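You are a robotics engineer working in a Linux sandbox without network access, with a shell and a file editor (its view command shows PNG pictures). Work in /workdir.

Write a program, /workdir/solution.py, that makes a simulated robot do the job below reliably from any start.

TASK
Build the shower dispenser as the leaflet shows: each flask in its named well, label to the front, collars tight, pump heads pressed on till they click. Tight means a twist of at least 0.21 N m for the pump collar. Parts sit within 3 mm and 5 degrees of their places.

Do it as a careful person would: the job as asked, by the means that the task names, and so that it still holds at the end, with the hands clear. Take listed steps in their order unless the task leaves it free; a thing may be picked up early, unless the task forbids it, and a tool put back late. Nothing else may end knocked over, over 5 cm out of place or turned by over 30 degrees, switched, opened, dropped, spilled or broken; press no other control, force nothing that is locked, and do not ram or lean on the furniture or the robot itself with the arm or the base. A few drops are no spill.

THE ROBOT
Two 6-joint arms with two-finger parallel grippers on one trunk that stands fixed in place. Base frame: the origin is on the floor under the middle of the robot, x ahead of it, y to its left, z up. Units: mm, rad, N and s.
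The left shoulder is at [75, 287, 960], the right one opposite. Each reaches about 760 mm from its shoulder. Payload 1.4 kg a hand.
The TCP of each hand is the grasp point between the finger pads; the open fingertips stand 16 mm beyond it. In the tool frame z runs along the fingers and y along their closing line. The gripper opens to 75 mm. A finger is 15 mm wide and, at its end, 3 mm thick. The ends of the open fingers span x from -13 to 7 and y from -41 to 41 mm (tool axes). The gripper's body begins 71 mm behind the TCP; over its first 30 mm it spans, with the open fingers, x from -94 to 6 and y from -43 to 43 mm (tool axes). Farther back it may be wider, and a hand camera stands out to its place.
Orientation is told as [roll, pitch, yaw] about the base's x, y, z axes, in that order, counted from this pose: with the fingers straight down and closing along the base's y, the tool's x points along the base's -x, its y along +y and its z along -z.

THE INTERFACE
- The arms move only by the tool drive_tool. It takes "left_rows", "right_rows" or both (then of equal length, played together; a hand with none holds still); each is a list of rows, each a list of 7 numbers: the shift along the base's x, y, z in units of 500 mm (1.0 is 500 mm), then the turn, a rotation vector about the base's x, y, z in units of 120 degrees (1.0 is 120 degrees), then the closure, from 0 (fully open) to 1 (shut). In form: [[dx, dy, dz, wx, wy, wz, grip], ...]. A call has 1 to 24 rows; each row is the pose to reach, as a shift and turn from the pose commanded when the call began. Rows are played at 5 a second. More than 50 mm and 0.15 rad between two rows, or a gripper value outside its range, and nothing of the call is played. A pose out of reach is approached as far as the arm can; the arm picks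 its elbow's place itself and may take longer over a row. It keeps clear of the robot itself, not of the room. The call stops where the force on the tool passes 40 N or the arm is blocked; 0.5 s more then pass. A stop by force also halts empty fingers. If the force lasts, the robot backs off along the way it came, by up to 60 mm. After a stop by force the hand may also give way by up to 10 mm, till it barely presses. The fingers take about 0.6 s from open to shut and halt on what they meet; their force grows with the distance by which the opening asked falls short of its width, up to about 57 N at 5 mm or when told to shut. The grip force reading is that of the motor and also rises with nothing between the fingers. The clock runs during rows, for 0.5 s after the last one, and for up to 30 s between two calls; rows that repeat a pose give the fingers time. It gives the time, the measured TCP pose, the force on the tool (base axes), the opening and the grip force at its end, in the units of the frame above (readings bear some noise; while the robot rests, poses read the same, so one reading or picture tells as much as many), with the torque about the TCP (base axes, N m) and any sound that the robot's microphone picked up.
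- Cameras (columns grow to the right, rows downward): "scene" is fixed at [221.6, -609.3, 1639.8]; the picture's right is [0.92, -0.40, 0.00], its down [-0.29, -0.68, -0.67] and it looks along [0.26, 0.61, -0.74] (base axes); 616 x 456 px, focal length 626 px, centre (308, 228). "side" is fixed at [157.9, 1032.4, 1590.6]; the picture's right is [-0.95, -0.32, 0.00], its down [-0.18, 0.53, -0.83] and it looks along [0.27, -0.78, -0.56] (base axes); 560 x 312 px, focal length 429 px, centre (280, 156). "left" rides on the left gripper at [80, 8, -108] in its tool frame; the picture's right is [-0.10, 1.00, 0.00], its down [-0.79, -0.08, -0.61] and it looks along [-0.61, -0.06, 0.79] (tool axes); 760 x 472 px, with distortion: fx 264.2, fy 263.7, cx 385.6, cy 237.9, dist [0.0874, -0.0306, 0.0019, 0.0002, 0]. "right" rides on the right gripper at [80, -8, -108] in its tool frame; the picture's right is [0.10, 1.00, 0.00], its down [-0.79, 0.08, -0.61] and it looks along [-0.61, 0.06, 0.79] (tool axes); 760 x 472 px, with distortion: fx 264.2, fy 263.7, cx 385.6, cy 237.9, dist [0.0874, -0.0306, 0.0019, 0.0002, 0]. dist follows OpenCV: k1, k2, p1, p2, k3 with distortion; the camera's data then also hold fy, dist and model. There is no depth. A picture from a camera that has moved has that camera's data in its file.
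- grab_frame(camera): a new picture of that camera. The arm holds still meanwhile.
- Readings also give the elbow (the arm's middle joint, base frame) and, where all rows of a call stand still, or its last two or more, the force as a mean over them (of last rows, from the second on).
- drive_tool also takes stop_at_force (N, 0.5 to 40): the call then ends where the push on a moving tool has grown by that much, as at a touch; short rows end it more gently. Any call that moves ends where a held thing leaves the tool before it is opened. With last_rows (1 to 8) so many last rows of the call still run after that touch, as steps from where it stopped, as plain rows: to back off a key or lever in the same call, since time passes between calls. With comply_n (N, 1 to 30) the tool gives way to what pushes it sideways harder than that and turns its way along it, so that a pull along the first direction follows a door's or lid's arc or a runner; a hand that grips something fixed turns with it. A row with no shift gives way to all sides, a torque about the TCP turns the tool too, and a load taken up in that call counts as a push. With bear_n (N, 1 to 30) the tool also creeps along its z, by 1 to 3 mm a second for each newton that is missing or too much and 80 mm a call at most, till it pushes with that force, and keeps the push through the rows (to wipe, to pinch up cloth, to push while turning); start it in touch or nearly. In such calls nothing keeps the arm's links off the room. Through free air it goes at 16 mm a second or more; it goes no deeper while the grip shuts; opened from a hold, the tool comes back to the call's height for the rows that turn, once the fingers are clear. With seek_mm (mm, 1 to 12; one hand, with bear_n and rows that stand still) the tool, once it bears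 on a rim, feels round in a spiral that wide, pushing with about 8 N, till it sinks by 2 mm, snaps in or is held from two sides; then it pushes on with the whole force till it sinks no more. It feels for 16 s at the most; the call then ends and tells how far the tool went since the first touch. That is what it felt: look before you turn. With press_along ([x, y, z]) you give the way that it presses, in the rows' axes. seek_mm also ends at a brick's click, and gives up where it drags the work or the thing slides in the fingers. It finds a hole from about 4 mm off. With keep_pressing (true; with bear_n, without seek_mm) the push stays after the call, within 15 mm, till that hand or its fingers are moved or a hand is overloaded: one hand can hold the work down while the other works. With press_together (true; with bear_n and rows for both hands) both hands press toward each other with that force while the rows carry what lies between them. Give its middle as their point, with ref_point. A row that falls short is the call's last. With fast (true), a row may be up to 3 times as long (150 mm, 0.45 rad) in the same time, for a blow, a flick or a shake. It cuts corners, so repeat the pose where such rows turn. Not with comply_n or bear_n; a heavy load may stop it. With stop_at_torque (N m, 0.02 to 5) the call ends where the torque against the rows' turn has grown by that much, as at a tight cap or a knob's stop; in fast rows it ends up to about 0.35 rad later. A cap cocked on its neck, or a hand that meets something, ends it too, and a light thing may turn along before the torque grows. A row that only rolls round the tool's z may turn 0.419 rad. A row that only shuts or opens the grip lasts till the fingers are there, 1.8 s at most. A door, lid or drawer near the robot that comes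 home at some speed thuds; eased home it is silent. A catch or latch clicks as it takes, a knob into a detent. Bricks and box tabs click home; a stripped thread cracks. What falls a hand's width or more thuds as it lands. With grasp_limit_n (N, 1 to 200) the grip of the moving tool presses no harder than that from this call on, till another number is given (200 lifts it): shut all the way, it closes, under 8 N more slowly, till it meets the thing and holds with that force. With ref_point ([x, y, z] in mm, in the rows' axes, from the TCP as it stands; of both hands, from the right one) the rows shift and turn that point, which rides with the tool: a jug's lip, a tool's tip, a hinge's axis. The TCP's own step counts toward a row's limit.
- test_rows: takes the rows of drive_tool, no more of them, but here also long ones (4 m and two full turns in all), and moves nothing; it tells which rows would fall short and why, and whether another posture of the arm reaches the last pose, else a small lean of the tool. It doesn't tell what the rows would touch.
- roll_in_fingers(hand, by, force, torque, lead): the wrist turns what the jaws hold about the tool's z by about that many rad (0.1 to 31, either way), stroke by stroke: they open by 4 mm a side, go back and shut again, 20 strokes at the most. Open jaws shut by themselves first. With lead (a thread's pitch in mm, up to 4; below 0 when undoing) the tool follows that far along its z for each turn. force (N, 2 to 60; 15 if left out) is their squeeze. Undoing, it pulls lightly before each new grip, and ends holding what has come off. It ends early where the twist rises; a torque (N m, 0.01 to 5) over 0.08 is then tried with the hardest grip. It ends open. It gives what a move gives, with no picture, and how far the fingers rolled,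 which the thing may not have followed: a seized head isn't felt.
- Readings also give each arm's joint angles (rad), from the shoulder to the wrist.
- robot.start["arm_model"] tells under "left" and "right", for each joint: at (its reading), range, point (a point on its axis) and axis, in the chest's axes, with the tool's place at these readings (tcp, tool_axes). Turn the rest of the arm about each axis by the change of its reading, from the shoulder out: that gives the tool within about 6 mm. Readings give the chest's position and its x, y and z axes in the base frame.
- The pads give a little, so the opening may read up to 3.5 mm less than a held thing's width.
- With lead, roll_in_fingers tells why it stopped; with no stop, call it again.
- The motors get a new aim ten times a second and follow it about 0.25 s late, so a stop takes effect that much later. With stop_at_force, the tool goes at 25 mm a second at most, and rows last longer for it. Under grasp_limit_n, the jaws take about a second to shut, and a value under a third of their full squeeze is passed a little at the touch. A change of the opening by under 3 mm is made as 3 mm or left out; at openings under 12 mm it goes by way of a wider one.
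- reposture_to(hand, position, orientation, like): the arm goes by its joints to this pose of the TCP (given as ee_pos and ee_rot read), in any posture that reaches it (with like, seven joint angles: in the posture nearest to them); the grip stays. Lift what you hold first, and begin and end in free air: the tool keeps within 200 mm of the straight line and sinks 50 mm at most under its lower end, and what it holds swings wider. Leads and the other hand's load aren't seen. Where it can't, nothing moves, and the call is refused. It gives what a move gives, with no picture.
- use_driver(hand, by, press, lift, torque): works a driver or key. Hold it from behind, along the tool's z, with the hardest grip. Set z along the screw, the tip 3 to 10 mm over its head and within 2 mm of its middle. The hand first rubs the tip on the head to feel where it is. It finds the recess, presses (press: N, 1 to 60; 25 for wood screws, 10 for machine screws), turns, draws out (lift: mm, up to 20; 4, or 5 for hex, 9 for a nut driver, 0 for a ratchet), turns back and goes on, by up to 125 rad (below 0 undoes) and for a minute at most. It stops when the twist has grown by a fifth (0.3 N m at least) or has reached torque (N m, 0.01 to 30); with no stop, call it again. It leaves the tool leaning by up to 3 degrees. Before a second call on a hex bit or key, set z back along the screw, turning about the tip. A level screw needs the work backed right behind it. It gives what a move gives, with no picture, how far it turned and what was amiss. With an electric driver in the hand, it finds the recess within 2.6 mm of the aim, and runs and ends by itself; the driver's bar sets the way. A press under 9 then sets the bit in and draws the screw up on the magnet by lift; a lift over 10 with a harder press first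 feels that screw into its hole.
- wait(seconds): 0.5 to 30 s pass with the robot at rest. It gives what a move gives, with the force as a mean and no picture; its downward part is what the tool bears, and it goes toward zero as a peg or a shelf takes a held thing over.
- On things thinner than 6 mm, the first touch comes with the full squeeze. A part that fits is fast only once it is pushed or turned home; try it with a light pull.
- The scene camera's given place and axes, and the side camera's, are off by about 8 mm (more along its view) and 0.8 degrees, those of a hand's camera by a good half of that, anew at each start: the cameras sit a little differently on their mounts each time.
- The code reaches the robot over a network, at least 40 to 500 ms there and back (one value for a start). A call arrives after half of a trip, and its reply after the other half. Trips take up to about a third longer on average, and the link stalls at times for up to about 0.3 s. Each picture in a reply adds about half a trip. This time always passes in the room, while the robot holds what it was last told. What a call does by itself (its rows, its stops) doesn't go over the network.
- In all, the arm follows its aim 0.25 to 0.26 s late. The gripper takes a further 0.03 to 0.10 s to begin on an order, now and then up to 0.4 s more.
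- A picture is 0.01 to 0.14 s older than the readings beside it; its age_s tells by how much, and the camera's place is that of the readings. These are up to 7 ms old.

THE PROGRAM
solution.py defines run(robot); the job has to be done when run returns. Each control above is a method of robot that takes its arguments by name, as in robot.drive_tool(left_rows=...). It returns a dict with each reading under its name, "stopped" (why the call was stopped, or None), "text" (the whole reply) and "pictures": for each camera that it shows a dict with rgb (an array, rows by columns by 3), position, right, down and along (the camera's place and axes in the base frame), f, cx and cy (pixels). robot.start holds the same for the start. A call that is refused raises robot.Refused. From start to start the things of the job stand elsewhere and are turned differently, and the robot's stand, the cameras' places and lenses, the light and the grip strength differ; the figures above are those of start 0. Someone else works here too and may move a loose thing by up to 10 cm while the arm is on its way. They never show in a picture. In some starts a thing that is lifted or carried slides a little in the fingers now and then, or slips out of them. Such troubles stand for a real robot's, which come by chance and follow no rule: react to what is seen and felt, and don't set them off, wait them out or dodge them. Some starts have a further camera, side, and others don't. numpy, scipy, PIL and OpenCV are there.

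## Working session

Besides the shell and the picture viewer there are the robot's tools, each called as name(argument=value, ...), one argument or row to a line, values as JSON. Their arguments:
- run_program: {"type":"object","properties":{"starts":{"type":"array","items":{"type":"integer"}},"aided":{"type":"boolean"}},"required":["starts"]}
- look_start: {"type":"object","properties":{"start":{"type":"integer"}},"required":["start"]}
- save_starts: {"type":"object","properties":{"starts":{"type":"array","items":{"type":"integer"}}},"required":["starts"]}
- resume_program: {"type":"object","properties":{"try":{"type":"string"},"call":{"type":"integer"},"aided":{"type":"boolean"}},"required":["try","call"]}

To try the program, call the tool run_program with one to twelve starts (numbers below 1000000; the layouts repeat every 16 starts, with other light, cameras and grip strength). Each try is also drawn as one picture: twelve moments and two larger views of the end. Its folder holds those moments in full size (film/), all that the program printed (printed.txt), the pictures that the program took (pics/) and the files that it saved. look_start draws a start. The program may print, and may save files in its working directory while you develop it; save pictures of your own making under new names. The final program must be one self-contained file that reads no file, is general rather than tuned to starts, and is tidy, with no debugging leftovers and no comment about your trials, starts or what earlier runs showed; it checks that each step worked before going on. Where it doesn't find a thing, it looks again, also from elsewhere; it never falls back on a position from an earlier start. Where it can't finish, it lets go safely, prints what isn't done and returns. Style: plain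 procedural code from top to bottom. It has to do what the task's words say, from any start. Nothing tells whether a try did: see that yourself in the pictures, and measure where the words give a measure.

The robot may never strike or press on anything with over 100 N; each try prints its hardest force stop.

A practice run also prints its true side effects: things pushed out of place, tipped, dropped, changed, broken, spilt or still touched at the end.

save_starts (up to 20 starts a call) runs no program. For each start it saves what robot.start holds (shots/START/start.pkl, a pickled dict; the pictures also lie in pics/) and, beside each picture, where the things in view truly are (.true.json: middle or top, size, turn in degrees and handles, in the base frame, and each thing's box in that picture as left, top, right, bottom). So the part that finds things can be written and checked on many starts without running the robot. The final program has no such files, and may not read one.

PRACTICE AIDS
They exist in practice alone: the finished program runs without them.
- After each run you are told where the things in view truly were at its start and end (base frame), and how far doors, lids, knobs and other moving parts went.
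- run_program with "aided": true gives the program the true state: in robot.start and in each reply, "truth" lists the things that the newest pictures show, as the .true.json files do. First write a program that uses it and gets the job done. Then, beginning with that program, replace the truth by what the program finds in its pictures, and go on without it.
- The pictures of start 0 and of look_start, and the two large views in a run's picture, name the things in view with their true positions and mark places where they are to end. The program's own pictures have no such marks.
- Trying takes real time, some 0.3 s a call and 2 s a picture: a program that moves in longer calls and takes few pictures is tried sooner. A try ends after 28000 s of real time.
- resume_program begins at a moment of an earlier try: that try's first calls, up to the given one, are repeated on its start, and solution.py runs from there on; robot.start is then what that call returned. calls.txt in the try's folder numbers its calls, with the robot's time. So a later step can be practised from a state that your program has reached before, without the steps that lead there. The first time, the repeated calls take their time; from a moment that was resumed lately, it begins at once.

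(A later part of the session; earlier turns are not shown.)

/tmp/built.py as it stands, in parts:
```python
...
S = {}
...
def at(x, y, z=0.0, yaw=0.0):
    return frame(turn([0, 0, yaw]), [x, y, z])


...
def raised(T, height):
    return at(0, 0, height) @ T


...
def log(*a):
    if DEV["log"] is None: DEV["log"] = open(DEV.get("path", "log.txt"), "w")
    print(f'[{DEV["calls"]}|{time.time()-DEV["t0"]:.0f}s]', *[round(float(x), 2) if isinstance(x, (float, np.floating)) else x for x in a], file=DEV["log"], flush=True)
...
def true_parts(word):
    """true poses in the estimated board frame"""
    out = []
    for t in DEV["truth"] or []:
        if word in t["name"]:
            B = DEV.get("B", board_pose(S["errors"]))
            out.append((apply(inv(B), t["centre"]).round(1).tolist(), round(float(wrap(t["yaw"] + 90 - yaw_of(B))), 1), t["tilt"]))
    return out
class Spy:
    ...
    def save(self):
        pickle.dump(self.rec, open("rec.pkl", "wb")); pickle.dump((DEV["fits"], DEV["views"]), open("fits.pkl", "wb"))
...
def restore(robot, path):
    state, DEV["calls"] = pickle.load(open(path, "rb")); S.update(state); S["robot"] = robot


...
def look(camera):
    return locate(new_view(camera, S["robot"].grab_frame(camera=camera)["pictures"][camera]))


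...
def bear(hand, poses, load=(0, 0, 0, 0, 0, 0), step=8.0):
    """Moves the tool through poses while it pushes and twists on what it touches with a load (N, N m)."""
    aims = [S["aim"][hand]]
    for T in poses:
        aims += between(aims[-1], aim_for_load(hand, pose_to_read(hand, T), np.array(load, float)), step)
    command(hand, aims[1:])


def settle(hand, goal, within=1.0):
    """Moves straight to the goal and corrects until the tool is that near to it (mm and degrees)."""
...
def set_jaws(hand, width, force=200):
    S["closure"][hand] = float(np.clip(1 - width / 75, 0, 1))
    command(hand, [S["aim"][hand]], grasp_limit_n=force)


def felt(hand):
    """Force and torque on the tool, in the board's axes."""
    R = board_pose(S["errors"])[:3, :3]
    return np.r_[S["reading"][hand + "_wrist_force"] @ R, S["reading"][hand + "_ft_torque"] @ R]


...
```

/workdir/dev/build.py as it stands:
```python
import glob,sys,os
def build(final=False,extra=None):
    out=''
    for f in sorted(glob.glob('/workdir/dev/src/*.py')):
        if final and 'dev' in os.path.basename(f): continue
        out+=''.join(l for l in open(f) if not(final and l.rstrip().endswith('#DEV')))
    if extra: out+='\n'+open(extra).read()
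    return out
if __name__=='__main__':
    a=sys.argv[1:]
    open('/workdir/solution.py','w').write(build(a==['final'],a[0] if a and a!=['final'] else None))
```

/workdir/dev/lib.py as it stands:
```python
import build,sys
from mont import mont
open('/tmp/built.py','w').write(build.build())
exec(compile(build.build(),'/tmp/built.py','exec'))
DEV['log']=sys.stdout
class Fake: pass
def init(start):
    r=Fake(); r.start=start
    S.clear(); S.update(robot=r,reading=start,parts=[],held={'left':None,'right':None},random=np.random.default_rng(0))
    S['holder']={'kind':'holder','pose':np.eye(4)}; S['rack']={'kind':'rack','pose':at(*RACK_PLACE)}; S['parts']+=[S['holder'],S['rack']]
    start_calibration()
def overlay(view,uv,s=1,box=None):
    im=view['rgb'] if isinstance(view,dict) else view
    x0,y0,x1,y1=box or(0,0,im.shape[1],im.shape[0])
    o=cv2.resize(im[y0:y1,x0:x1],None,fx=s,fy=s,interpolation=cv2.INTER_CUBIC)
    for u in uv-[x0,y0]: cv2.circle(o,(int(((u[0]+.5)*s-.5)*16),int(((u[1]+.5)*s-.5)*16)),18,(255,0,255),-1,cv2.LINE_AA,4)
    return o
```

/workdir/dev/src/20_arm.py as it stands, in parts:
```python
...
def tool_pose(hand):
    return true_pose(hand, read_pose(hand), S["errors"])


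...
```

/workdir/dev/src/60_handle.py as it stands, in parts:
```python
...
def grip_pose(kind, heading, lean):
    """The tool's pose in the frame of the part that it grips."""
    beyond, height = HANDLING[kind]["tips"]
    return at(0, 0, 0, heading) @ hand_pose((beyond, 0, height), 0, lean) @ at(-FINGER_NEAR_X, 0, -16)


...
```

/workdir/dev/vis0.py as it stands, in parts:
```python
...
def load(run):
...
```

```bash
cd /workdir/dev; cat x1.py; echo ------; cat x3.py; echo -----; cat x4.py; echo ----; cat show.py; ls ../runs/009_start9; tail -45 ../runs/009_start9/log.txt | ./lg
```

```text
def fit_in(part, seat_of, target, stages):
    kind=part['kind']; hand=HANDLING[kind]['hand']; other=OTHER[hand]; up=HANDLING[kind]['depth']+HOVER
    for k in range(2):
        take,leave=choose_grip(hand,part,seat_of())
        try: pick_up(hand,part,take); break
        except Trouble as e:
            log('TROUBLE',e); S['parts']=parts_but([part]); watch(hand,part['pose'][:3,3]+[0,0,20],10,45,260)
            new=search(kind,[look(hand),*fixed_views()],part['pose'][:2,3],125,1)[0]; part['pose']=new['pose']; S['parts'][-1]=part
    def goal_of():
        seat=seat_of()
        if kind in ROUND: seat=seat@at(0,0,0,yaw_of(leave@part['pose'])-yaw_of(seat))
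        return seat@inv(part['pose'])
    goal=goal_of()
    watch(other,seat_of()[:3,3]+UP*(up+(20 if kind in('flask','stem') else -10)),yaw_of(goal)+80*-HANDS[other],25,220,[goal,raised(goal,up),goal@at(0,0,-60)])
    travel(hand,raised(goal,up+4))
    for k in range(3):
        views=[look(hand),look(other)]
        if target: refit(target,views,[1,1,.3,1,1,1])
        refit(part,views,in_fingers(part,3))
        goal=goal_of()
        if max(apart(tool_pose(hand),raised(goal,up+4)))<5: break
        settle(hand,raised(goal,up+4),2)
    settle(hand,raised(goal,up-3),1.5)
    log('left',lower(hand,goal,stages))
    bear(hand,[tool_pose(hand)],(0,0,-2,0,0,0))
    views=[look(hand),look(other)]
    refit(part,views,in_fingers(part,3)); log('TRUE',true_parts(kind))
    return hand,other
def survey():
        watch('left',np.array([-20,230,60.]),0,40,330)
        watch('right',np.array([-10,-250,30.]),10,45,300)
        vl,vr=look('left'),look('right'); fx=fixed_views()
        refit(S['rack'],[vr,*fx],[2,.1,.1,.1,.1,.1])
        stems=[{'kind':'stem','pose':S['rack']['pose']@at(x,0,RACK_FLOOR)} for x in RACK_HOLES]; S['parts']+=stems
        for p in stems: refit(p,[vr,*fx],standing(2,.1))
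        flasks=search('flask',[vl,*fx],(-20,255),150,3)
        heads=search('head',[vr,*fx],(0,-300),150,3)
        collars=search('collar',[vr,*fx],(-10,-280),150,3)
        S['unit']={}
        for (name,y),st,co,he in zip(WELL_Y.items(),stems,*[sorted(l,key=lambda p:p['pose'][0,3]) for l in(collars,heads)]):
            c,yaw,_=true_parts(name+' flask')[0]
            f=min(flasks,key=lambda p:norm(p['pose'][:2,3]-c[:2])); f['pose']=f['pose']@at(0,0,0,90*round((yaw-yaw_of(f['pose']))/90))
            S['unit'][name]={'flask':f,'stem':st,'collar':co,'head':he}
def run(robot):
    robot=Spy(robot); HANDLING['collar']['depth']=52
    try:
        get_ready(robot); survey(); name='conditioner'; u=S['unit'][name]
        hand,other=fit_in(u['flask'],lambda:at(WELL_X,WELL_Y[name],WELL_FLOOR),None,[22,0]); let_go(hand)
        refit(u['flask'],[look(hand),look(other)],[1,1,2,1,1,2])
        hand,other=fit_in(u['stem'],lambda:at(*apply(u['flask']['pose'],(0,0,FLASK_TOP)))@at(0,0,-STEM_FLANGE),u['flask'],[80,30,12,0]); let_go(hand)
        refit(u['stem'],[look(hand),look(other)],[1,1,2,1,1,2]); log('TRUE',true_parts('stem'),true_parts('holder'))
        checkpoint('stem')
        hand,other=fit_in(u['collar'],lambda:at(*apply(u['stem']['pose'],(0,0,105))[:2],108),u['stem'],[36,22,16,11,6,0]); let_go(hand)
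        refit(u['collar'],[look(hand),look(other)],[1,1,4,2,2,.1]); log('TRUE',true_parts('collar'),true_parts('holder'))
        checkpoint('collar')
    finally: robot.save()
------
def tc(word):
    return [t for t in true_parts(word) if abs(t[0][1])<130]
def run(robot):
    robot=Spy(robot)
    try:
        restore(robot,'/workdir/runs/007_start9/cp_81.pkl'); u=S['unit']['conditioner']; c=u['collar']
        hand,lean,first,last=choose_stroke(c); other=OTHER[hand]
        centre=c['pose'][:3,3].copy()
        G=lambda h:at(*centre)@grip_pose('collar',h,lean)
        park(other); travel(hand,G(first)@at(0,0,-50)); set_jaws(hand,45); settle(hand,G(first)@at(0,0,-5),2)
        refit(c,[look(hand)],[1,1,1,.1,.1,.1])
        for k in range(8):
            settle(hand,G(first),1.2); set_jaws(hand,0,10)
            base=tool_pose(hand); mid=apply(base@inv(grip_pose('collar',0,lean)),(0,0,0)); log('mid',mid,tc('collar'),tc('flask'),tc('holder'))
            for h in np.linspace(first,last,5)[1:]:
                h0=yaw_of(tool_pose(hand)); centre[2]=apply(tool_pose(hand)@inv(grip_pose('collar',0,lean)),(0,0,0))[2]
                bear(hand,[G(a) for a in np.linspace(h0,h,7)[1:]],(0,0,-1.5,0,0,0),30)
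                log(S['reading'][hand+'_ft_torque'],tc('collar'))
            bear(hand,[tool_pose(hand)]); set_jaws(hand,43)
            centre[2]=tc('collar')[0][0][2]-11
            bear(hand,[G(a) for a in np.linspace(last,first,19)[1:]],step=30)
        checkpoint('screwed')
    finally: robot.save()
-----
def fit_in(part, seat_of, target, stages):
    kind=part['kind']; hand=HANDLING[kind]['hand']; other=OTHER[hand]; up=HANDLING[kind]['depth']+HOVER
    for k in range(2):
        take,leave=choose_grip(hand,part,seat_of())
        try: pick_up(hand,part,take); break
        except Trouble as e:
            log('TROUBLE',e); S['parts']=parts_but([part]); watch(hand,part['pose'][:3,3]+[0,0,20],10,45,260)
            new=search(kind,[look(hand),*fixed_views()],part['pose'][:2,3],125,1)[0]; part['pose']=new['pose']; S['parts'][-1]=part
    def goal_of():
        seat=seat_of()
        if kind in ROUND: seat=seat@at(0,0,0,yaw_of(leave@part['pose'])-yaw_of(seat))
        return seat@inv(part['pose'])
    goal=goal_of()
    watch(other,seat_of()[:3,3]+UP*(up+(20 if kind in('flask','stem') else -10)),yaw_of(goal)+80*-HANDS[other],25,220,[goal,raised(goal,up),goal@at(0,0,-60)])
    travel(hand,raised(goal,up+4))
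    for k in range(3):
        views=[look(hand),look(other)]
        if target: refit(target,views,[1,1,.3,1,1,1])
        refit(part,views,in_fingers(part,3))
        goal=goal_of()
        if max(apart(tool_pose(hand),raised(goal,up+4)))<5: break
        settle(hand,raised(goal,up+4),2)
    settle(hand,raised(goal,up-3),1.5)
    log('left',lower(hand,goal,stages))
    bear(hand,[tool_pose(hand)],(0,0,-2,0,0,0))
    views=[look(hand),look(other)]
    refit(part,views,in_fingers(part,3)); log('TRUE',true_parts(kind))
    return hand,other

def tc(word):
    return [t for t in true_parts(word) if abs(t[0][1])<130]
def run(robot):
    robot=Spy(robot)
    try:
        restore(robot,'/workdir/runs/008_start9/cp_157.pkl'); u=S['unit']['conditioner']; c=u['collar']
        hand,lean,first,last='left',30,30,-90; other=OTHER[hand]
        centre=np.array([-40.2,0,111.]); look(hand)
        G=lambda h:at(*centre)@grip_pose('collar',h,lean)
        def stroke(first,last,force,n):
            settle(hand,G(first),1.5); set_jaws(hand,0,force); y0=tc('collar')[0][1]
            log('mid',force,tc('collar'),tc('flask'),tc('holder'))
            for h in np.linspace(first,last,n+1)[1:]:
                h0=yaw_of(tool_pose(hand))
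                bear(hand,[G(a) for a in np.linspace(h0,h,int((h0-h)/6)+2)[1:]],(0,0,-1.5,0,0,0),30)
                log('   ',tc('collar'),tc('holder')[0][1])
                if abs(tc('holder')[0][1])>3: break
            bear(hand,[tool_pose(hand)]); set_jaws(hand,43)
            centre[2]=tc('collar')[0][0][2]-11
            bear(hand,[G(a) for a in np.linspace(yaw_of(tool_pose(hand)),first,int((first-last)/6.6)+2)[1:]],step=30)
            return abs(wrap(tc('collar')[0][1]-y0))
        for k in range(4):
            if stroke(30,-90,10,4)<100: break
        stroke(-10,-40,15,5)
        bear(hand,[G(-10)@at(0,0,-50)],step=12); c['pose']=at(*centre)
        checkpoint('tight'); park('left')
        HANDLING['head']['depth']=14
        h,o=fit_in(u['head'],lambda:at(-40,0,146),None,[10,7,4])
        T=tool_pose(h)
        for f in (4,8,12,16,20,24,28):
            bear(h,[T,T,T],(0,0,-f,0,0,0)); log(f,tc('head'),tc('stem'),tc('flask'))
            if 'click' in S['reading']['text']: log(S['reading']['text'][-300:], list(S['reading'])); break
        refit(u['head'],[look(h),look(o)],[3,3,5,3,3,3])
        bear(h,[T]); let_go(h); refit(u['head'],[look(h),look(o)],[3,3,5,3,3,3]); log(tc('head'),tc('stem'))
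        checkpoint('head'); park('right')
        travel(hand,G(10)@at(0,0,-50)); set_jaws(hand,45); settle(hand,G(10)@at(0,0,-5),2); look(hand)
        for f in (20,30,200): stroke(10,-14,f,6)
    finally: robot.save()
----
from lib import *
import glob
def load_run(run):
    run=glob.glob('/workdir/runs/'+run)[0]
    fits,views=pickle.load(open(run+'/fits.pkl','rb'))
    def view(n):
        rgb=cv2.imread(run+'/p/%03d.webp'%n)[:,:,::-1].copy()
        return {**new_view(views[n]['camera'],{'rgb':rgb}),**views[n]}
    return fits,view
def use(f): S.update(parts=f['others'],held={'left':None,'right':None},random=np.random.default_rng(0))
def crop(v,kind,T,size=370,draw=True,pad=12):
    uv=marks_in_picture(v,T,seen_marks(kind,T,v))[0]
    al=project(v,apply(T,np.vstack([p['points'] for p in SHAPES[kind]['pieces']])))
    al=np.clip(al,0,v['rgb'].shape[1::-1])
    c=(al.min(0)+al.max(0))/2; h=int((al.max(0)-al.min(0)).max()/2+pad)
    x0,y0=np.maximum((c-h).astype(int),0)
    o=overlay(v,uv if draw else uv[:0],size/(2*h),(x0,y0,x0+2*h,y0+2*h))
    return o[::-1,::-1].copy() if v['camera'] in HANDS else o
if __name__=='__main__':
    ims=[]; pad=int(os.environ.get('PAD',12))
    for a in sys.argv[1:]:
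        run,ks=a.split(':'); fits,view=load_run(run)
        for k in ks.split(','):
            f=fits[int(k)]; use(f)
            for n in f['views']:
                o=crop(view(n),f['kind'],f['T'],pad=pad); cv2.putText(o,'%s #%s p%d %.2f'%(run,k,n,f['match']),(3,14),0,.5,(0,255,255)); ims.append(o)
    mont(ims,'/workdir/v/a.png',min(4,len(ims)))
calls.txt
cp_187.pkl
cp_223.pkl
film
film.png
fits.pkl
log.txt
p
pics
printed.txt
rec.pkl
solution.py
[234] [([-40,0,121.0],11.0,0)] -1.0
[235] l 2 at [-40.1 -1.1 131.1] az -8.3 ln 29.5 lag [0.8 -1.7 0.5 1.7] F [1.2,-2.2,2.7] Tz 0.22 w 33.5 21 
[235] [([-40,0,121.0],11.0,0)] -1.0
[236] l 1 at [-39. -2. 131.4] az -13.1 ln 29.8 lag [1.9 -2.6 0.8 1.] F [1.5,-2.3,-0.3] Tz 0.12 w 33.1 19 
[236] [([-40,0,121.0],11.0,0)] -1.0
[237] l 1 at [-38.8 -3. 131.1] az -12.8 ln 29.4 lag [0.2 -1. -0.2 0.3] F [-1.7,1.4,0.7] Tz -0.02 w 33.1 19 
[238] l 1 at [-39.1 -3.4 130.9] az -12.9 ln 29.7 lag [-0.1 -1.4 -0.4 0.2] F [1.2,-0.4,0.5] Tz 0.01 w 43.2 0 
[239] l 4 at [-37.9 -0.5 133.9] az 9.7 ln 30 lag [0.9 -0.8 1.3 -0.3] F [-1.0,1.8,-0.5] Tz 0 w 43.2 0 
[240] l 1 at [-38.3 0.6 132.9] az 10.1 ln 29.9 lag [1.5 -0.4 1.7 -0.2] F [-1.5,1.2,-0.6] Tz 0.01 w 43.2 0 
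[241] l 1 at [-38. 0.9 132.4] az 10.1 ln 30 lag [1.8 -0.2 1.2 -0.1] F [2.5,-1.9,2.5] Tz -0.01 w 32.0 28 
[241] mid 30 [([-40,1.0,121.0],12.0,1)] [([-40,1.0,67.0],-2.0,1)] [([-42.0,0,20],-1.0,0)]
[242] l 1 at [-37.5 1.1 132.7] az 7.9 ln 30.1 lag [3.2 0.3 1.9 1.9] F [2.8,-3.3,1.8] Tz 0.42 w 32.0 28 
[242] [([-40,1.0,121.0],11.0,1)] -1.0
[243] l 1 at [-37.3 0.2 132.5] az 4.1 ln 30.1 lag [3.4 -0.5 1.8 2.1] F [2.3,-2.7,1.4] Tz 0.42 w 32.4 30 
[243] [([-40,1.0,121.0],10,0)] -1.0
[244] l 2 at [-36.4 -0.7 132.6] az 0.1 ln 30 lag [4.4 -1.5 1.9 2.1] F [1.7,-1.8,-0.4] Tz 0.44 w 32.8 31 
[244] [([-40,1.0,121.0],10,0)] -1.0
[245] l 2 at [-35.9 -1. 132.9] az -3.2 ln 30.5 lag [4.9 -1.8 2.2 2.9] F [3.5,-3.7,0.5] Tz 0.55 w 32.8 31 
[245] [([-40,1.0,121.0],9.0,0)] -1.0
[246] l 2 at [-35.4 -1.3 132.8] az -7.6 ln 30.4 lag [5.4 -2. 2.2 2.5] F [0.4,-0.8,0.3] Tz 0.39 w 32.8 31 
[246] [([-40,1.0,121.0],8.0,0)] -1.0
[247] l 2 at [-34.4 -3.3 133.2] az -12.7 ln 30.9 lag [6.5 -4. 2.5 1.3] F [2.9,-1.4,2.1] Tz 0.03 w 32.0 27 
[247] [([-41.0,0,121.0],8.0,0)] -1.0
[248] l 2 at [-32.5 -4.3 134.4] az -12.3 ln 31.2 lag [1.9 -1.1 1.2 0.5] F [0.5,-0.4,0.1] Tz 0.11 w 29.9 29 
[249] l 1 at [-33. -5.1 134.7] az -12.4 ln 31.1 lag [1.4 -1.8 1.6 0.3] F [-1.8,1.1,0] Tz 0.02 w 42.8 0 
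[250] l 4 at [-37.9 -1.8 134.6] az 9.6 ln 29.9 lag [0.9 -2. 2. -0.3] F [-1.4,1.6,-0.1] Tz -0.02 w 42.8 0 
[251] l 1 at [-39.2 0.5 131.1] az 10.4 ln 29.9 lag [0.6 -1.7 0.6 0.1] F [2.9,-2.7,0.9] Tz -0.01 w 42.8 0 
[252] l 1 at [-38.4 0.5 131.7] az 10 ln 29.9 lag [1. -1.4 -0.2 0] F [-0.3,0.1,-0.4] Tz 0.02 w 42.8 0 
[253] l 1 at [-39. 1.1 132.6] az 10 ln 30 lag [0.4 -0.8 0.6 0.1] F [2.0,-0.6,1.6] Tz 0.04 w 32.0 51 
[253] mid 200 [([-40,1.0,121.0],9.0,1)] [([-40,1.0,67.0],-2.0,1)] [([-42.0,0,20],-1.0,0)]
[254] l 1 at [-39.1 0 132.7] az 8.0 ln 30 lag [1.6 -0.8 1.9 2.1] F [2.3,-2.5,1.5] Tz 0.45 w 32.0 51 
[254] [([-40,1.0,121.0],8.0,0)] -1.0
[255] l 2 at [-38.4 0.3 132.] az 5.5 ln 29.9 lag [2.3 -0.4 1.4 3.5] F [0.1,-2.2,2.5] Tz 0.63 w 32.0 51 
[255] [([-40,1.0,121.0],7.0,0)] -1.0
[256] l 2 at [-38.1 0 132.1] az 2.2 ln 30 lag [2.7 -0.8 1.5 4.2] F [1.2,-2.2,2.7] Tz 0.74 w 32.0 52 
[256] [([-40,1.0,121.0],6.0,0)] -1.0
[257] l 2 at [-37.3 -0.3 132.1] az -2.0 ln 30.1 lag [3.5 -1. 1.5 4.] F [1.9,-2.5,1.8] Tz 0.69 w 32.4 51 
[257] [([-40,1.0,121.0],6.0,0)] -1.0
[258] l 2 at [-36.2 -0.6 132.5] az -6.0 ln 30.4 lag [4.6 -1.3 1.9 4.1] F [4.1,-3.4,1.1] Tz 0.68 w 32.8 52 
[258] [([-40,1.0,121.0],5.0,0)] -1.0
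[259] l 2 at [-35.6 -1.4 132.2] az -10.9 ln 30.3 lag [5.3 -2.1 1.6 3.1] F [0.3,-0.5,0.1] Tz 0.35 w 32.8 51 
[259] [([-40,0,121.0],4.0,0)] -1.0
[260] l 1 at [-34.4 -2.2 132.5] az -10.7 ln 30.3 lag [1.2 -0.8 0.3 0.2] F [-1.0,0.8,-0.6] Tz 0.1 w 32.4 51 
[261] l 1 at [-33.9 -3.3 134.] az -10.8 ln 30.4 lag [1.7 -1.9 1.8 0.1] F [-1.2,1.3,0.5] Tz -0.01 w 43.2 0 
[262] l 4 at [-36.9 -0.4 134.4] az 9.7 ln 30.1 lag [1.9 -0.7 1.8 -0.3] F [-0.2,0,-0.7] Tz -0.02 w 43.2 0 
```

View /workdir/start0/pics/000_scene.png

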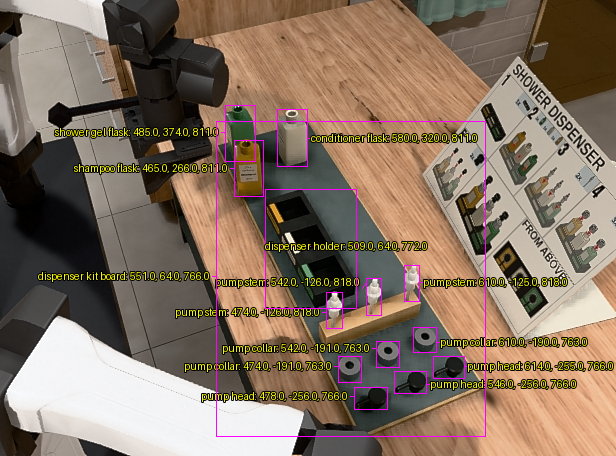

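```bash
cd /workdir/dev; awk -F'[][|]' '$2>=188 && $2<=224' ../runs/009_start9/log.txt | grep -v ' cal ' | ./lg; python3 - <<'E'
import pickle
rec=pickle.load(open('/workdir/runs/009_start9/rec.pkl','rb'))
for i,(n,kw,r) in enumerate(rec):
    t=r.get('text','')
    ex=[l for l in t.split('\n') if not l.startswith(('left_','right_','chest','clock'))]
    if n=='drive_tool' and ex and i+157>200 and i+157<225: print(i+157,ex)
print(rec[58][2].keys()); print(rec[58][2]['text'])
E
cat ../runs/009_start9/printed.txt | head -20
```

```text
[188] l 11 at [-238.4 316.6 238.1] az -18.4 ln 30.3 lag [2.6 -0.2 0.4 0.4] F [0.5,0.3,-0.7] Tz 0.04 w 42.8 0 
[188] grip right head 38.74 [(30,40),(30,40)]
[189] r 8 at [-22.1 -336.9 66.8] az 29.7 ln 39.7 lag [0.7 -1.5 2.1 -0.2] F [-2.6,0.1,-0.3] Tz -0.03 w 45.0 0 
[190] r 1 at [-21.5 -336.6 66.7] az 29.8 ln 39.7 lag [1.3 -1.2 2.1 -0.1] F [-1.7,0.8,0] Tz -0.02 w 45.0 0 
[191] fit#0 head [1] dx [-1. 0.7 0 0 0 0.5] -> [4.6 -320 0 0 0 0.3] 0.44
[192] r 4 at [-2.5 -321.7 31.8] az 30.3 ln 39.9 lag [-0.1 0.5 0.8 -0.1] F [-2.9,0.6,1.2] Tz 0.01 w 45.0 0 
[193] fit#1 head [2] dx [0.2 -0.4 0 0 0 -0.3] -> [4.9 -320.3 0 0 0 0] 0.48
[194] r 1 at [3.3 -321. 27.5] az 30.1 ln 40.3 lag [-0.2 0.6 1.3 0.1] F [-1.3,-0.1,0.3] Tz 0.03 w 45.0 0 
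[195] r 1 at [4.1 -320.9 27.2] az 30.1 ln 40.3 lag [0.6 0.7 1. 0.1] F [-0.8,-0.4,1.3] Tz 0 w 26.6 41 
[196] r 7 at [4. -320.5 76.2] az 30.1 ln 40.2 lag [-0.1 0.5 -1.1 0] F [0.2,-0.7,-1.0] Tz 0 w 26.6 41 
[196] watch left [-40 0 158.] -49.87 15 300 0
[197] l 7 at [-147.2 113.7 236.2] az -50.2 ln 54.4 lag [1.4 -1.1 -0.9 0] F [-1.6,0.2,-1.2] Tz -0.04 w 42.8 0 
[198] l 1 at [-146.7 113.8 236.5] az -50 ln 54.6 lag [1.9 -1. -0.6 0.2] F [0.4,-0.7,-1.2] Tz 0.02 w 74.9 0 
[199] r 15 at [-42.2 -1.1 200.9] az 30.4 ln 40.3 lag [-1.5 0 0.5 0.3] F [2.3,1.4,0.4] Tz -0.06 w 26.6 41 
[201] fit#2 head [3,4] dx [1.9 0.9 -0.4 0.3 -0.8 -0.7] -> [-41.1 0.8 171.9 -0.8 0.6 0.1] 0.43
[202] r 1 at [-42.7 -2.2 192.3] az 30.5 ln 39.7 lag [-1.9 -0.9 0.2 0] F [-0.3,1.3,0.7] Tz -0.03 w 26.6 41 
[203] r 2 at [-41.4 -0.9 185.] az 30.9 ln 39.2 lag [-1. -0.5 1.6 0] F [1.1,0.7,1.8] Tz -0.01 w 26.6 40 
[204] r 1 at [-40.8 0.4 182.6] az 30.8 ln 40.2 lag [0.5 1.2 3.7 0] F [-2.7,-3.3,1.8] Tz 0 w 26.6 41 
[205] r 1 at [-39.4 -0.9 181.7] az 30.7 ln 40.3 lag [3.5 1.6 7.9 -0.2] F [0,-0.8,6.1] Tz 0 w 26.6 41 
[205] left 8.12
[206] r 1 at [-40.5 -1.5 182.6] az 30.7 ln 40.3 lag [2.6 2. 5.3 0] F [2.0,2.3,2.6] Tz 0.01 w 26.6 41 
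[208] fit#3 head [5,6] dx [-0.2 -0.1 0 -0.2 0.1 0.1] -> [-37.1 0 155.5 -0.9 -0.3 -0.1] 0.46
[208] TRUE [([-83.0,-331.0,14.0],-97.0,0),([-49.0,0,169.0],0,0),([59.0,-321.0,14.0],0,0)]
[209] r 3 at [-41.9 -3.4 182.3] az 30.6 ln 40.3 lag [5.1 3.2 7.9 0] F [2.2,1.7,3.8] Tz 0.02 w 26.6 41 
[209] 4 [([-51.0,-1.0,169.0],0,0)] [([-40,-1.0,95.0],13.0,0)] [([-40,-1.0,67.0],-1.0,0)]
[210] r 4 at [-42.6 -4. 179.4] az 30.7 ln 39.6 lag [12. 7.9 13.2 0] F [1.0,0.5,3.9] Tz 0.02 w 26.6 41 
[210] 8 [([-52.0,-2.0,167.0],0,0)] [([-40,-1.0,95.0],13.0,1)] [([-40,-1.0,67.0],0,1)]
[211] r 4 at [-44.1 -4.2 177.4] az 30.7 ln 39.3 lag [18.4 13.1 18.9 -0.1] F [2.3,2.6,7.6] Tz -0.01 w 26.6 40 
[211] 12 [([-53.0,-2.0,166.0],0,1)] [([-41.0,-1.0,95.0],13.0,1)] [([-40,-1.0,67.0],0,1)]
[212] r 4 at [-46.3 -4.1 174.9] az 30.9 ln 38.4 lag [24.2 18.8 23.8 0.1] F [0.3,1.1,8.0] Tz 0.02 w 26.6 40 
[212] 16 [([-53.0,-1.0,165.0],0,1)] [([-41.0,-1.0,95.0],13.0,1)] [([-41.0,-1.0,67.0],0,1)]
[213] r 4 at [-47.4 -4.2 173.8] az 31.0 ln 38.4 lag [31.2 24.4 29.4 0.1] F [2.4,2.8,11.7] Tz 0.02 w 26.6 41 
[213] 20 [([-54.0,-1.0,164.0],0,1)] [([-41.0,-1.0,95.0],13.0,1)] [([-41.0,-1.0,67.0],0,1)]
[214] r 4 at [-48.2 -4.2 172.] az 31.1 ln 38.0 lag [38.8 30.3 34. 0.1] F [3.1,2.1,15.3] Tz 0.04 w 26.6 41 
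[214] 24 [([-54.0,-1.0,164.0],0,1)] [([-42.0,-1.0,95.0],13.0,1)] [([-41.0,-1.0,67.0],0,1)]
[215] r 4 at [-50.2 -5.6 168.6] az 31.0 ln 37.7 lag [45.2 34.8 36.3 -0.1] F [3.3,2.9,14.6] Tz 0.01 w 26.6 41 
[215] 28 [([-55.0,-2.0,162.0],0,1)] [([-42.0,-1.0,95.0],13.0,1)] [([-42.0,-1.0,67.0],0,1)]
[217] fit#4 head [7,8] dx [-0.6 -0.6 0.3 -0.5 -0.5 -0.2] -> [-44.7 -2.6 147.4 0 0.5 -0.1] 0.43
[218] r 10 at [-40.5 -0.4 182.2] az 30.6 ln 40.3 lag [-0.9 1.1 -0.8 0] F [-1.0,-0.9,-1.9] Tz 0.01 w 26.6 41 
[219] r 1 at [-40.6 -0.3 182.] az 30.7 ln 40.3 lag [-0.1 0.1 -0.2 0.1] F [0,-0.5,-0.8] Tz 0.01 w 26.6 41 
[220] r 1 at [-40.6 -0.4 182.] az 30.7 ln 40.3 lag [-0.1 0 -0.2 0.1] F [-0.2,-0.1,0.8] Tz -0.02 w 39.6 0 
[221] r 5 at [-66.4 -16.4 220.6] az 30.8 ln 40.4 lag [1.9 0.5 0.4 0.2] F [1.2,0.3,1.2] Tz 0.01 w 39.6 0 
[223] fit#5 head [9,10] dx [-1.2 -0.9 -9. -1.3 2. -0.1] -> [-39.8 -0.3 145.8 0.9 1.3 -0.4] 0.5
[223] [([-51.0,0,160],0,2)] [([-40,-1.0,95.0],13.0,0)]
[223] CHECKPOINT head call 223
[224] r 11 at [-228.3 -363.8 235.2] az 21.0 ln 29.7 lag [-0.7 0.7 -1.8 -0.1] F [-0.6,-0.5,-0.9] Tz -0.01 w 39.6 0 
202 ["right joints allow a turn about the tool's z of: [1.92, -2.094]"]
203 ["right joints allow a turn about the tool's z of: [1.92, -2.094]"]
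204 ["right joints allow a turn about the tool's z of: [1.92, -2.094]"]
205 ["right joints allow a turn about the tool's z of: [1.92, -2.094]"]
206 ["right joints allow a turn about the tool's z of: [1.92, -2.094]"]
209 ["right joints allow a turn about the tool's z of: [1.92, -2.094]"]
210 ["right joints allow a turn about the tool's z of: [1.92, -2.094]"]
211 ["right joints allow a turn about the tool's z of: [1.92, -2.094]"]
212 ["right joints allow a turn about the tool's z of: [1.92, -2.094]"]
213 ["right joints allow a turn about the tool's z of: [1.92, -2.094]"]
214 ["right joints allow a turn about the tool's z of: [1.92, -2.094]"]
215 ["right joints allow a turn about the tool's z of: [1.92, -2.094]"]
218 ["right joints allow a turn about the tool's z of: [1.92, -2.094]"]
219 ["right joints allow a turn about the tool's z of: [1.92, -2.094]"]
220 ["right joints allow a turn about the tool's z of: [1.92, -2.094]"]
221 ["right joints allow a turn about the tool's z of: [1.92, -2.094]"]
224 ["right joints allow a turn about the tool's z of: [2.793, -1.571]"]
dict_keys(['stopped', 'text', 'clock', 'left_ee_pos', 'left_ee_rot', 'left_wrist_force', 'left_mean force', 'left_ft_torque', 'left_width', 'left_grasp_force', 'left_joint angles', 'left_elbow', 'right_ee_pos', 'right_ee_rot', 'right_wrist_force', 'right_mean force', 'right_ft_torque', 'right_width', 'right_grasp_force', 'right_joint angles', 'right_elbow', "right joints allow a turn about the tool's z of", 'chest position', 'chest axes', 'truth', 'pictures'])
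clock: 383.1
left_ee_pos: [406.4, 142.1, 983.2]
left_ee_rot: [0.005, -0.911, -0.883]
left_wrist_force: [0.4, 0.2, 0.0]
left_mean force: [0.59, -0.1, 0.15]
left_ft_torque: [0.0, -0.01, -0.02]
left_width: 74.9
left_grasp_force: 0.1
left_joint angles: [0.272, -0.115, 0.0, 2.133, 0.311, 1.105, -0.405]
left_elbow: [49.9, 303.0, 1222.1]
right_ee_pos: [500.0, 23.2, 923.3]
right_ee_rot: [0.0, -0.669, 0.543]
right_wrist_force: [3.3, 2.9, 14.6]
right_mean force: [3.67, 3.32, 14.52]
right_ft_torque: [0.1, -0.15, 0.01]
right_width: 26.6
right_grasp_force: 41.0
right_joint angles: [0.646, 0.658, 0.0, 1.271, 0.546, 1.634, 0.08]
right_elbow: [204.8, -191.2, 1169.2]
right joints allow a turn about the tool's z of: [1.92, -2.094]
chest position: [0.1, 0.2, 960.1]
chest axes: [[1.0, 0.0, 0.0001], [0.0, 1.0, -0.0001], [-0.0001, 0.0001, 1.0]]
```

```bash
cd /workdir/dev; python3 - <<'E'
import pickle
rec=pickle.load(open('/workdir/runs/009_start9/rec.pkl','rb'))
for i,(n,kw,r) in enumerate(rec):
    if 198<i+157<226 or i+157>259:
        hs=[t for t in r.get('truth') or [] if 'head' in t['name'] and t['centre'][2]>800]
        st=[t for t in r.get('truth') or [] if 'stem' in t['name'] and t['centre'][2]>830]
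        print(i+157,n,[(t['centre'],t['tilt'],t['yaw']) for t in hs],[(t['centre'],t.get('size')) for t in st], r.get('right_ee_pos'), r.get('right_wrist_force'))
print(hs[0])
E
cat ../runs/009_start9/calls.txt | tail -5; python3 show.py 009_start9:2,3,4,5
```

```text
199 drive_tool [([495.0, 29.0, 938.0], 1, -90.0)] [([508.0, 27.0, 847.0], [24.0, 24.0, 128.0])] [507.3, 28.7, 955.0] [2.3, 1.4, 0.4]
200 grab_frame [([495.0, 29.0, 937.0], 1, -90.0)] [([508.0, 27.0, 847.0], [24.0, 24.0, 128.0])] None None
201 grab_frame [([495.0, 29.0, 937.0], 1, -90.0)] [([508.0, 27.0, 847.0], [24.0, 24.0, 128.0])] None None
202 drive_tool [([496.0, 27.0, 931.0], 0, -90.0)] [([508.0, 27.0, 847.0], [24.0, 24.0, 128.0])] [508.4, 26.7, 947.7] [-0.3, 1.3, 0.7]
203 drive_tool [([498.0, 28.0, 923.0], 1, -90.0)] [([508.0, 28.0, 847.0], [24.0, 24.0, 128.0])] [509.7, 28.0, 940.4] [1.1, 0.7, 1.8]
204 drive_tool [([500.0, 28.0, 922.0], 0, -90.0)] [([510.0, 27.0, 847.0], [24.0, 24.0, 128.0])] [510.3, 29.3, 938.1] [-2.7, -3.3, 1.8]
205 drive_tool [([500.0, 28.0, 921.0], 0, -90.0)] [([510.0, 27.0, 847.0], [24.0, 24.0, 128.0])] [511.7, 28.0, 937.2] [0.0, -0.8, 6.1]
206 drive_tool [([499.0, 27.0, 921.0], 0, -90.0)] [([510.0, 27.0, 847.0], [24.0, 24.0, 128.0])] [510.6, 27.4, 938.1] [2.0, 2.3, 2.6]
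207 grab_frame [([499.0, 27.0, 921.0], 0, -90.0)] [([510.0, 27.0, 847.0], [24.0, 24.0, 128.0])] None None
208 grab_frame [([499.0, 27.0, 921.0], 0, -90.0)] [([510.0, 27.0, 847.0], [24.0, 24.0, 128.0])] None None
209 drive_tool [([497.0, 26.0, 921.0], 0, -90.0)] [([508.0, 26.0, 847.0], [24.0, 24.0, 128.0])] [508.3, 25.4, 937.3] [2.2, 1.7, 3.8]
210 drive_tool [([496.0, 25.0, 919.0], 0, -90.0)] [([508.0, 26.0, 847.0], [24.0, 24.0, 128.0])] [507.6, 24.8, 934.4] [1.0, 0.5, 3.9]
211 drive_tool [([495.0, 25.0, 918.0], 1, -90.0)] [([507.0, 26.0, 847.0], [24.0, 24.0, 128.0])] [506.1, 24.6, 932.3] [2.3, 2.6, 7.6]
212 drive_tool [([495.0, 26.0, 917.0], 1, -90.0)] [([507.0, 26.0, 847.0], [24.0, 24.0, 128.0])] [503.9, 24.7, 929.8] [0.3, 1.1, 8.0]
213 drive_tool [([494.0, 26.0, 916.0], 1, -90.0)] [([507.0, 26.0, 847.0], [24.0, 24.0, 128.0])] [502.8, 24.6, 928.6] [2.4, 2.8, 11.7]
214 drive_tool [([494.0, 26.0, 916.0], 1, -90.0)] [([506.0, 26.0, 847.0], [24.0, 24.0, 128.0])] [502.0, 24.6, 926.8] [3.1, 2.1, 15.3]
215 drive_tool [([493.0, 25.0, 914.0], 1, -90.0)] [([506.0, 26.0, 847.0], [24.0, 24.0, 128.0])] [500.0, 23.2, 923.3] [3.3, 2.9, 14.6]
216 grab_frame [([492.0, 25.0, 913.0], 1, -90.0)] [([505.0, 25.0, 848.0], [24.0, 24.0, 128.0])] None None
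217 grab_frame [([492.0, 25.0, 913.0], 1, -90.0)] [([505.0, 25.0, 848.0], [24.0, 24.0, 128.0])] None None
218 drive_tool [([494.0, 25.0, 914.0], 1, -90.0)] [([507.0, 25.0, 849.0], [24.0, 24.0, 128.0])] [505.7, 26.1, 930.9] [-1.0, -0.9, -1.9]
219 drive_tool [([494.0, 25.0, 914.0], 1, -90.0)] [([507.0, 25.0, 849.0], [24.0, 24.0, 128.0])] [505.6, 26.2, 930.7] [0.0, -0.5, -0.8]
220 drive_tool [([497.0, 27.0, 912.0], 2, -90.0)] [([508.0, 26.0, 847.0], [24.0, 24.0, 128.0])] [505.6, 26.1, 930.7] [-0.2, -0.1, 0.8]
221 drive_tool [([497.0, 27.0, 912.0], 2, -90.0)] [([508.0, 26.0, 847.0], [24.0, 24.0, 128.0])] [479.8, 10.1, 968.9] [1.2, 0.3, 1.2]
222 grab_frame [([497.0, 27.0, 912.0], 2, -90.0)] [([508.0, 26.0, 847.0], [24.0, 24.0, 128.0])] None None
223 grab_frame [([497.0, 27.0, 912.0], 2, -90.0)] [([508.0, 26.0, 847.0], [24.0, 24.0, 128.0])] None None
224 drive_tool [([497.0, 27.0, 912.0], 2, -90.0)] [([508.0, 26.0, 847.0], [24.0, 24.0, 128.0])] [320.6, -336.2, 988.5] [-0.6, -0.5, -0.9]
225 drive_tool [([497.0, 27.0, 912.0], 2, -90.0)] [([508.0, 26.0, 847.0], [24.0, 24.0, 128.0])] [320.3, -336.0, 988.4] [0.1, -0.6, 0.5]
260 drive_tool [([496.0, 28.0, 912.0], 1, -94.0)] [([508.0, 27.0, 847.0], [24.0, 24.0, 128.0])] [320.3, -336.0, 988.4] [-1.0, 0.3, -0.1]
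261 drive_tool [([496.0, 28.0, 912.0], 1, -94.0)] [([508.0, 27.0, 847.0], [24.0, 24.0, 128.0])] [320.3, -336.0, 988.4] [0.2, 0.7, -1.1]
262 drive_tool [([496.0, 28.0, 912.0], 1, -94.0)] [([508.0, 27.0, 847.0], [24.0, 24.0, 128.0])] [320.3, -336.0, 988.4] [-0.5, 1.0, -0.6]
{'name': 'pump head', 'centre': [496.0, 28.0, 912.0], 'size': [28.0, 51.0, 29.0], 'yaw': -94.0, 'tilt': 1, 'foot_top_z': [897.0, 927.0]}
258 443.5 s drive_tool
259 444.7 s drive_tool
260 445.8 s drive_tool
261 446.8 s drive_tool
262 448.5 s drive_tool
```

View /workdir/v/a.png

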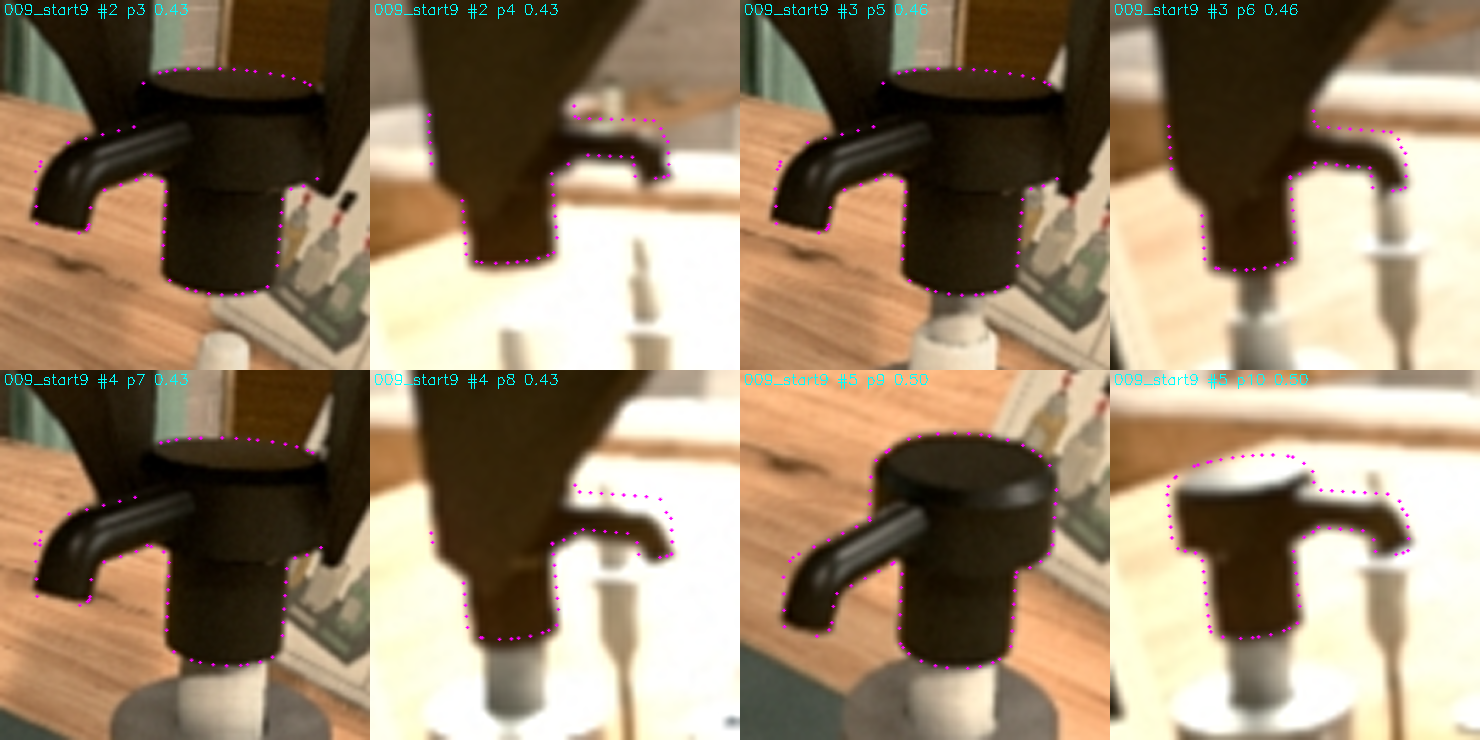

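```bash
cd /workdir/dev; python3 - <<'E'
import pickle,glob
for f in glob.glob('/workdir/runs/*/rec.pkl'):
    rec=pickle.load(open(f,'rb'))
    keys=set()
    for i,(n,kw,r) in enumerate(rec):
        keys|={k for k in r if not k.startswith(('left','right','chest'))}
        if any(w in r.get('text','') for w in('click','sound','thud','heard')): print(f,i,n,r['text'][-200:])
    print(f,keys)
rec=pickle.load(open('/workdir/runs/009_start9/rec.pkl','rb'))
print(rec[59][2]['text'], rec[59][2].keys())
E
cat ../runs/009_start9/printed.txt; ls ../runs/009_start9/film
```

```text
/workdir/runs/007_start9/rec.pkl {'taken', 'pictures', 'stopped', 'truth', 'text', 'arm_model', 'clock'}
/workdir/runs/006_start9/rec.pkl {'taken', 'pictures', 'stopped', 'text', 'arm_model', 'clock'}
/workdir/runs/006_start12/rec.pkl {'taken', 'pictures', 'stopped', 'text', 'arm_model', 'clock'}
/workdir/runs/009_start9/rec.pkl {'taken', 'pictures', 'stopped', 'truth', 'text', 'arm_model', 'clock'}
/workdir/runs/006_start0/rec.pkl {'taken', 'pictures', 'stopped', 'text', 'arm_model', 'clock'}
/workdir/runs/006_start3/rec.pkl {'taken', 'pictures', 'stopped', 'text', 'arm_model', 'clock'}
/workdir/runs/007_start6/rec.pkl {'taken', 'pictures', 'stopped', 'truth', 'text', 'arm_model', 'clock'}
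/workdir/runs/006_start15/rec.pkl {'taken', 'pictures', 'stopped', 'text', 'arm_model', 'clock'}
/workdir/runs/006_start6/rec.pkl {'taken', 'pictures', 'stopped', 'text', 'arm_model', 'clock'}
/workdir/runs/005_start2/rec.pkl {'taken', 'pictures', 'stopped', 'truth', 'text', 'arm_model', 'clock'}
/workdir/runs/007_start7/rec.pkl {'taken', 'pictures', 'stopped', 'truth', 'text', 'arm_model', 'clock'}
/workdir/runs/008_start9/rec.pkl {'taken', 'pictures', 'stopped', 'truth', 'text', 'arm_model', 'clock'}
taken dict_keys(['stopped', 'text', 'taken', 'truth', 'pictures'])
00_130s.png
01_147s.png
02_164s.png
03_185s.png
04_209s.png
05_234s.png
06_276s.png
07_307s.png
08_342s.png
09_381s.png
10_423s.png
11_449s.png
```

```bash
cd /workdir/dev; cat > x5.py <<'E'
def tc(word):
    return [t for t in true_parts(word) if abs(t[0][1])<130]
def run(robot):
    robot=Spy(robot)
    try:
        restore(robot,'/workdir/runs/009_start9/cp_223.pkl'); u=S['unit']['conditioner']; he=u['head']; h='right'
        keys=set(S['reading'])
        G=at(-40,0,146)@grip_pose('head',30,40)
        settle(h,G@at(0,0,-6),2); look(h); settle(h,G,1.2); set_jaws(h,0,200)
        T=tool_pose(h); load=np.zeros(6)
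        for f in (6,10,14,18,21,24,27,30,30):
            for k in range(2):
                want=np.array([0,0,-f]); load[:3]+=.7*(want+felt(h)[:3])
                bear(h,[T]*4,load); log(f,load[:3],tc('head'),tc('stem'),tc('flask'),{k:S['reading'][k] for k in set(S['reading'])-keys})
            if 'click' in S['heard']: log(S['reading']['text'][-300:]); break
        bear(h,[T]*3); log(tc('head'),tc('stem'),tc('flask'))
        set_jaws(h,40); log(tc('head'),tc('stem'),tc('flask')); look(h); look('left'); settle(h,G,1.2); set_jaws(h,0,30)
        for z in (3,6,10):
            bear(h,[raised(T,z)]*3); log(z,tc('head'),tc('stem'),tc('flask'))
        bear(h,[T]*3); set_jaws(h,40); bear(h,[T@at(0,0,-50)]); log(tc('head'),tc('stem'),tc('flask'))
    finally: robot.save()
E
python3 build.py x5.py
```

```text
(no output)
```

resume_program(
  try="009_start9",
  call=223,
  aided=true,
)

```text
start 9: the program ran to its end; ended at 451 s after 35 calls; force stops 0; side effects: none; picture: runs/010_start9/film.png
truly, at the start (base frame, mm): shampoo flask middle [485.0, 227.0, 811.0], turned -90.0 degrees; pump stem middle [469.0, -163.0, 818.0], turned -90.0 degrees; conditioner flask middle [580.0, 282.0, 811.0], turned -90.0 degrees; pump stem middle [537.0, -163.0, 818.0], turned -90.0 degrees; shower gel flask middle [491.0, 322.0, 811.0], turned 131.0 degrees; pump stem middle [605.0, -164.0, 818.0], turned -90.0 degrees; pump collar middle [468.0, -228.0, 763.0], turned -90.0 degrees; pump head middle [465.0, -304.0, 766.0], turned 173.0 degrees; pump collar middle [536.0, -228.0, 763.0], turned -90.0 degrees; pump head middle [539.0, -293.0, 766.0], turned -90.0 degrees; pump collar middle [611.0, -244.0, 763.0], turned -119.0 degrees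; pump head middle [607.0, -294.0, 766.0], turned -90.0 degrees; dispenser holder middle [506.0, 27.0, 772.0], turned -90.0 degrees; dispenser kit board middle [548.0, 27.0, 766.0], turned -90.0 degrees
truly, at the end (base frame, mm): shampoo flask middle [484.0, 227.0, 811.0], turned -90.0 degrees; pump stem middle [469.0, -163.0, 818.0], turned -90.0 degrees; conditioner flask middle [507.0, 26.0, 819.0], turned -90.0 degrees; pump stem middle [507.0, 26.0, 847.0], turned -77.0 degrees; shower gel flask middle [491.0, 322.0, 811.0], turned 131.0 degrees; pump stem middle [605.0, -164.0, 818.0], turned -90.0 degrees; pump collar middle [468.0, -228.0, 763.0], turned -90.0 degrees; pump head middle [465.0, -304.0, 766.0], turned 173.0 degrees; pump collar middle [507.0, 26.0, 873.0], turned -75.0 degrees; pump head middle [495.0, 26.0, 912.0], turned -91.0 degrees; pump collar middle [611.0, -244.0, 763.0], turned -119.0 degrees; pump head middle [607.0, -294.0, 766.0], turned -90.0 degrees; dispenser holder middle [506.0, 27.0, 772.0], turned -90.0 degrees; dispenser kit board middle [548.0, 27.0, 766.0], turned -90.0 degrees; dispenser leaflet middle [847.0, 7.0, 873.0], turned -105.0 degrees
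```

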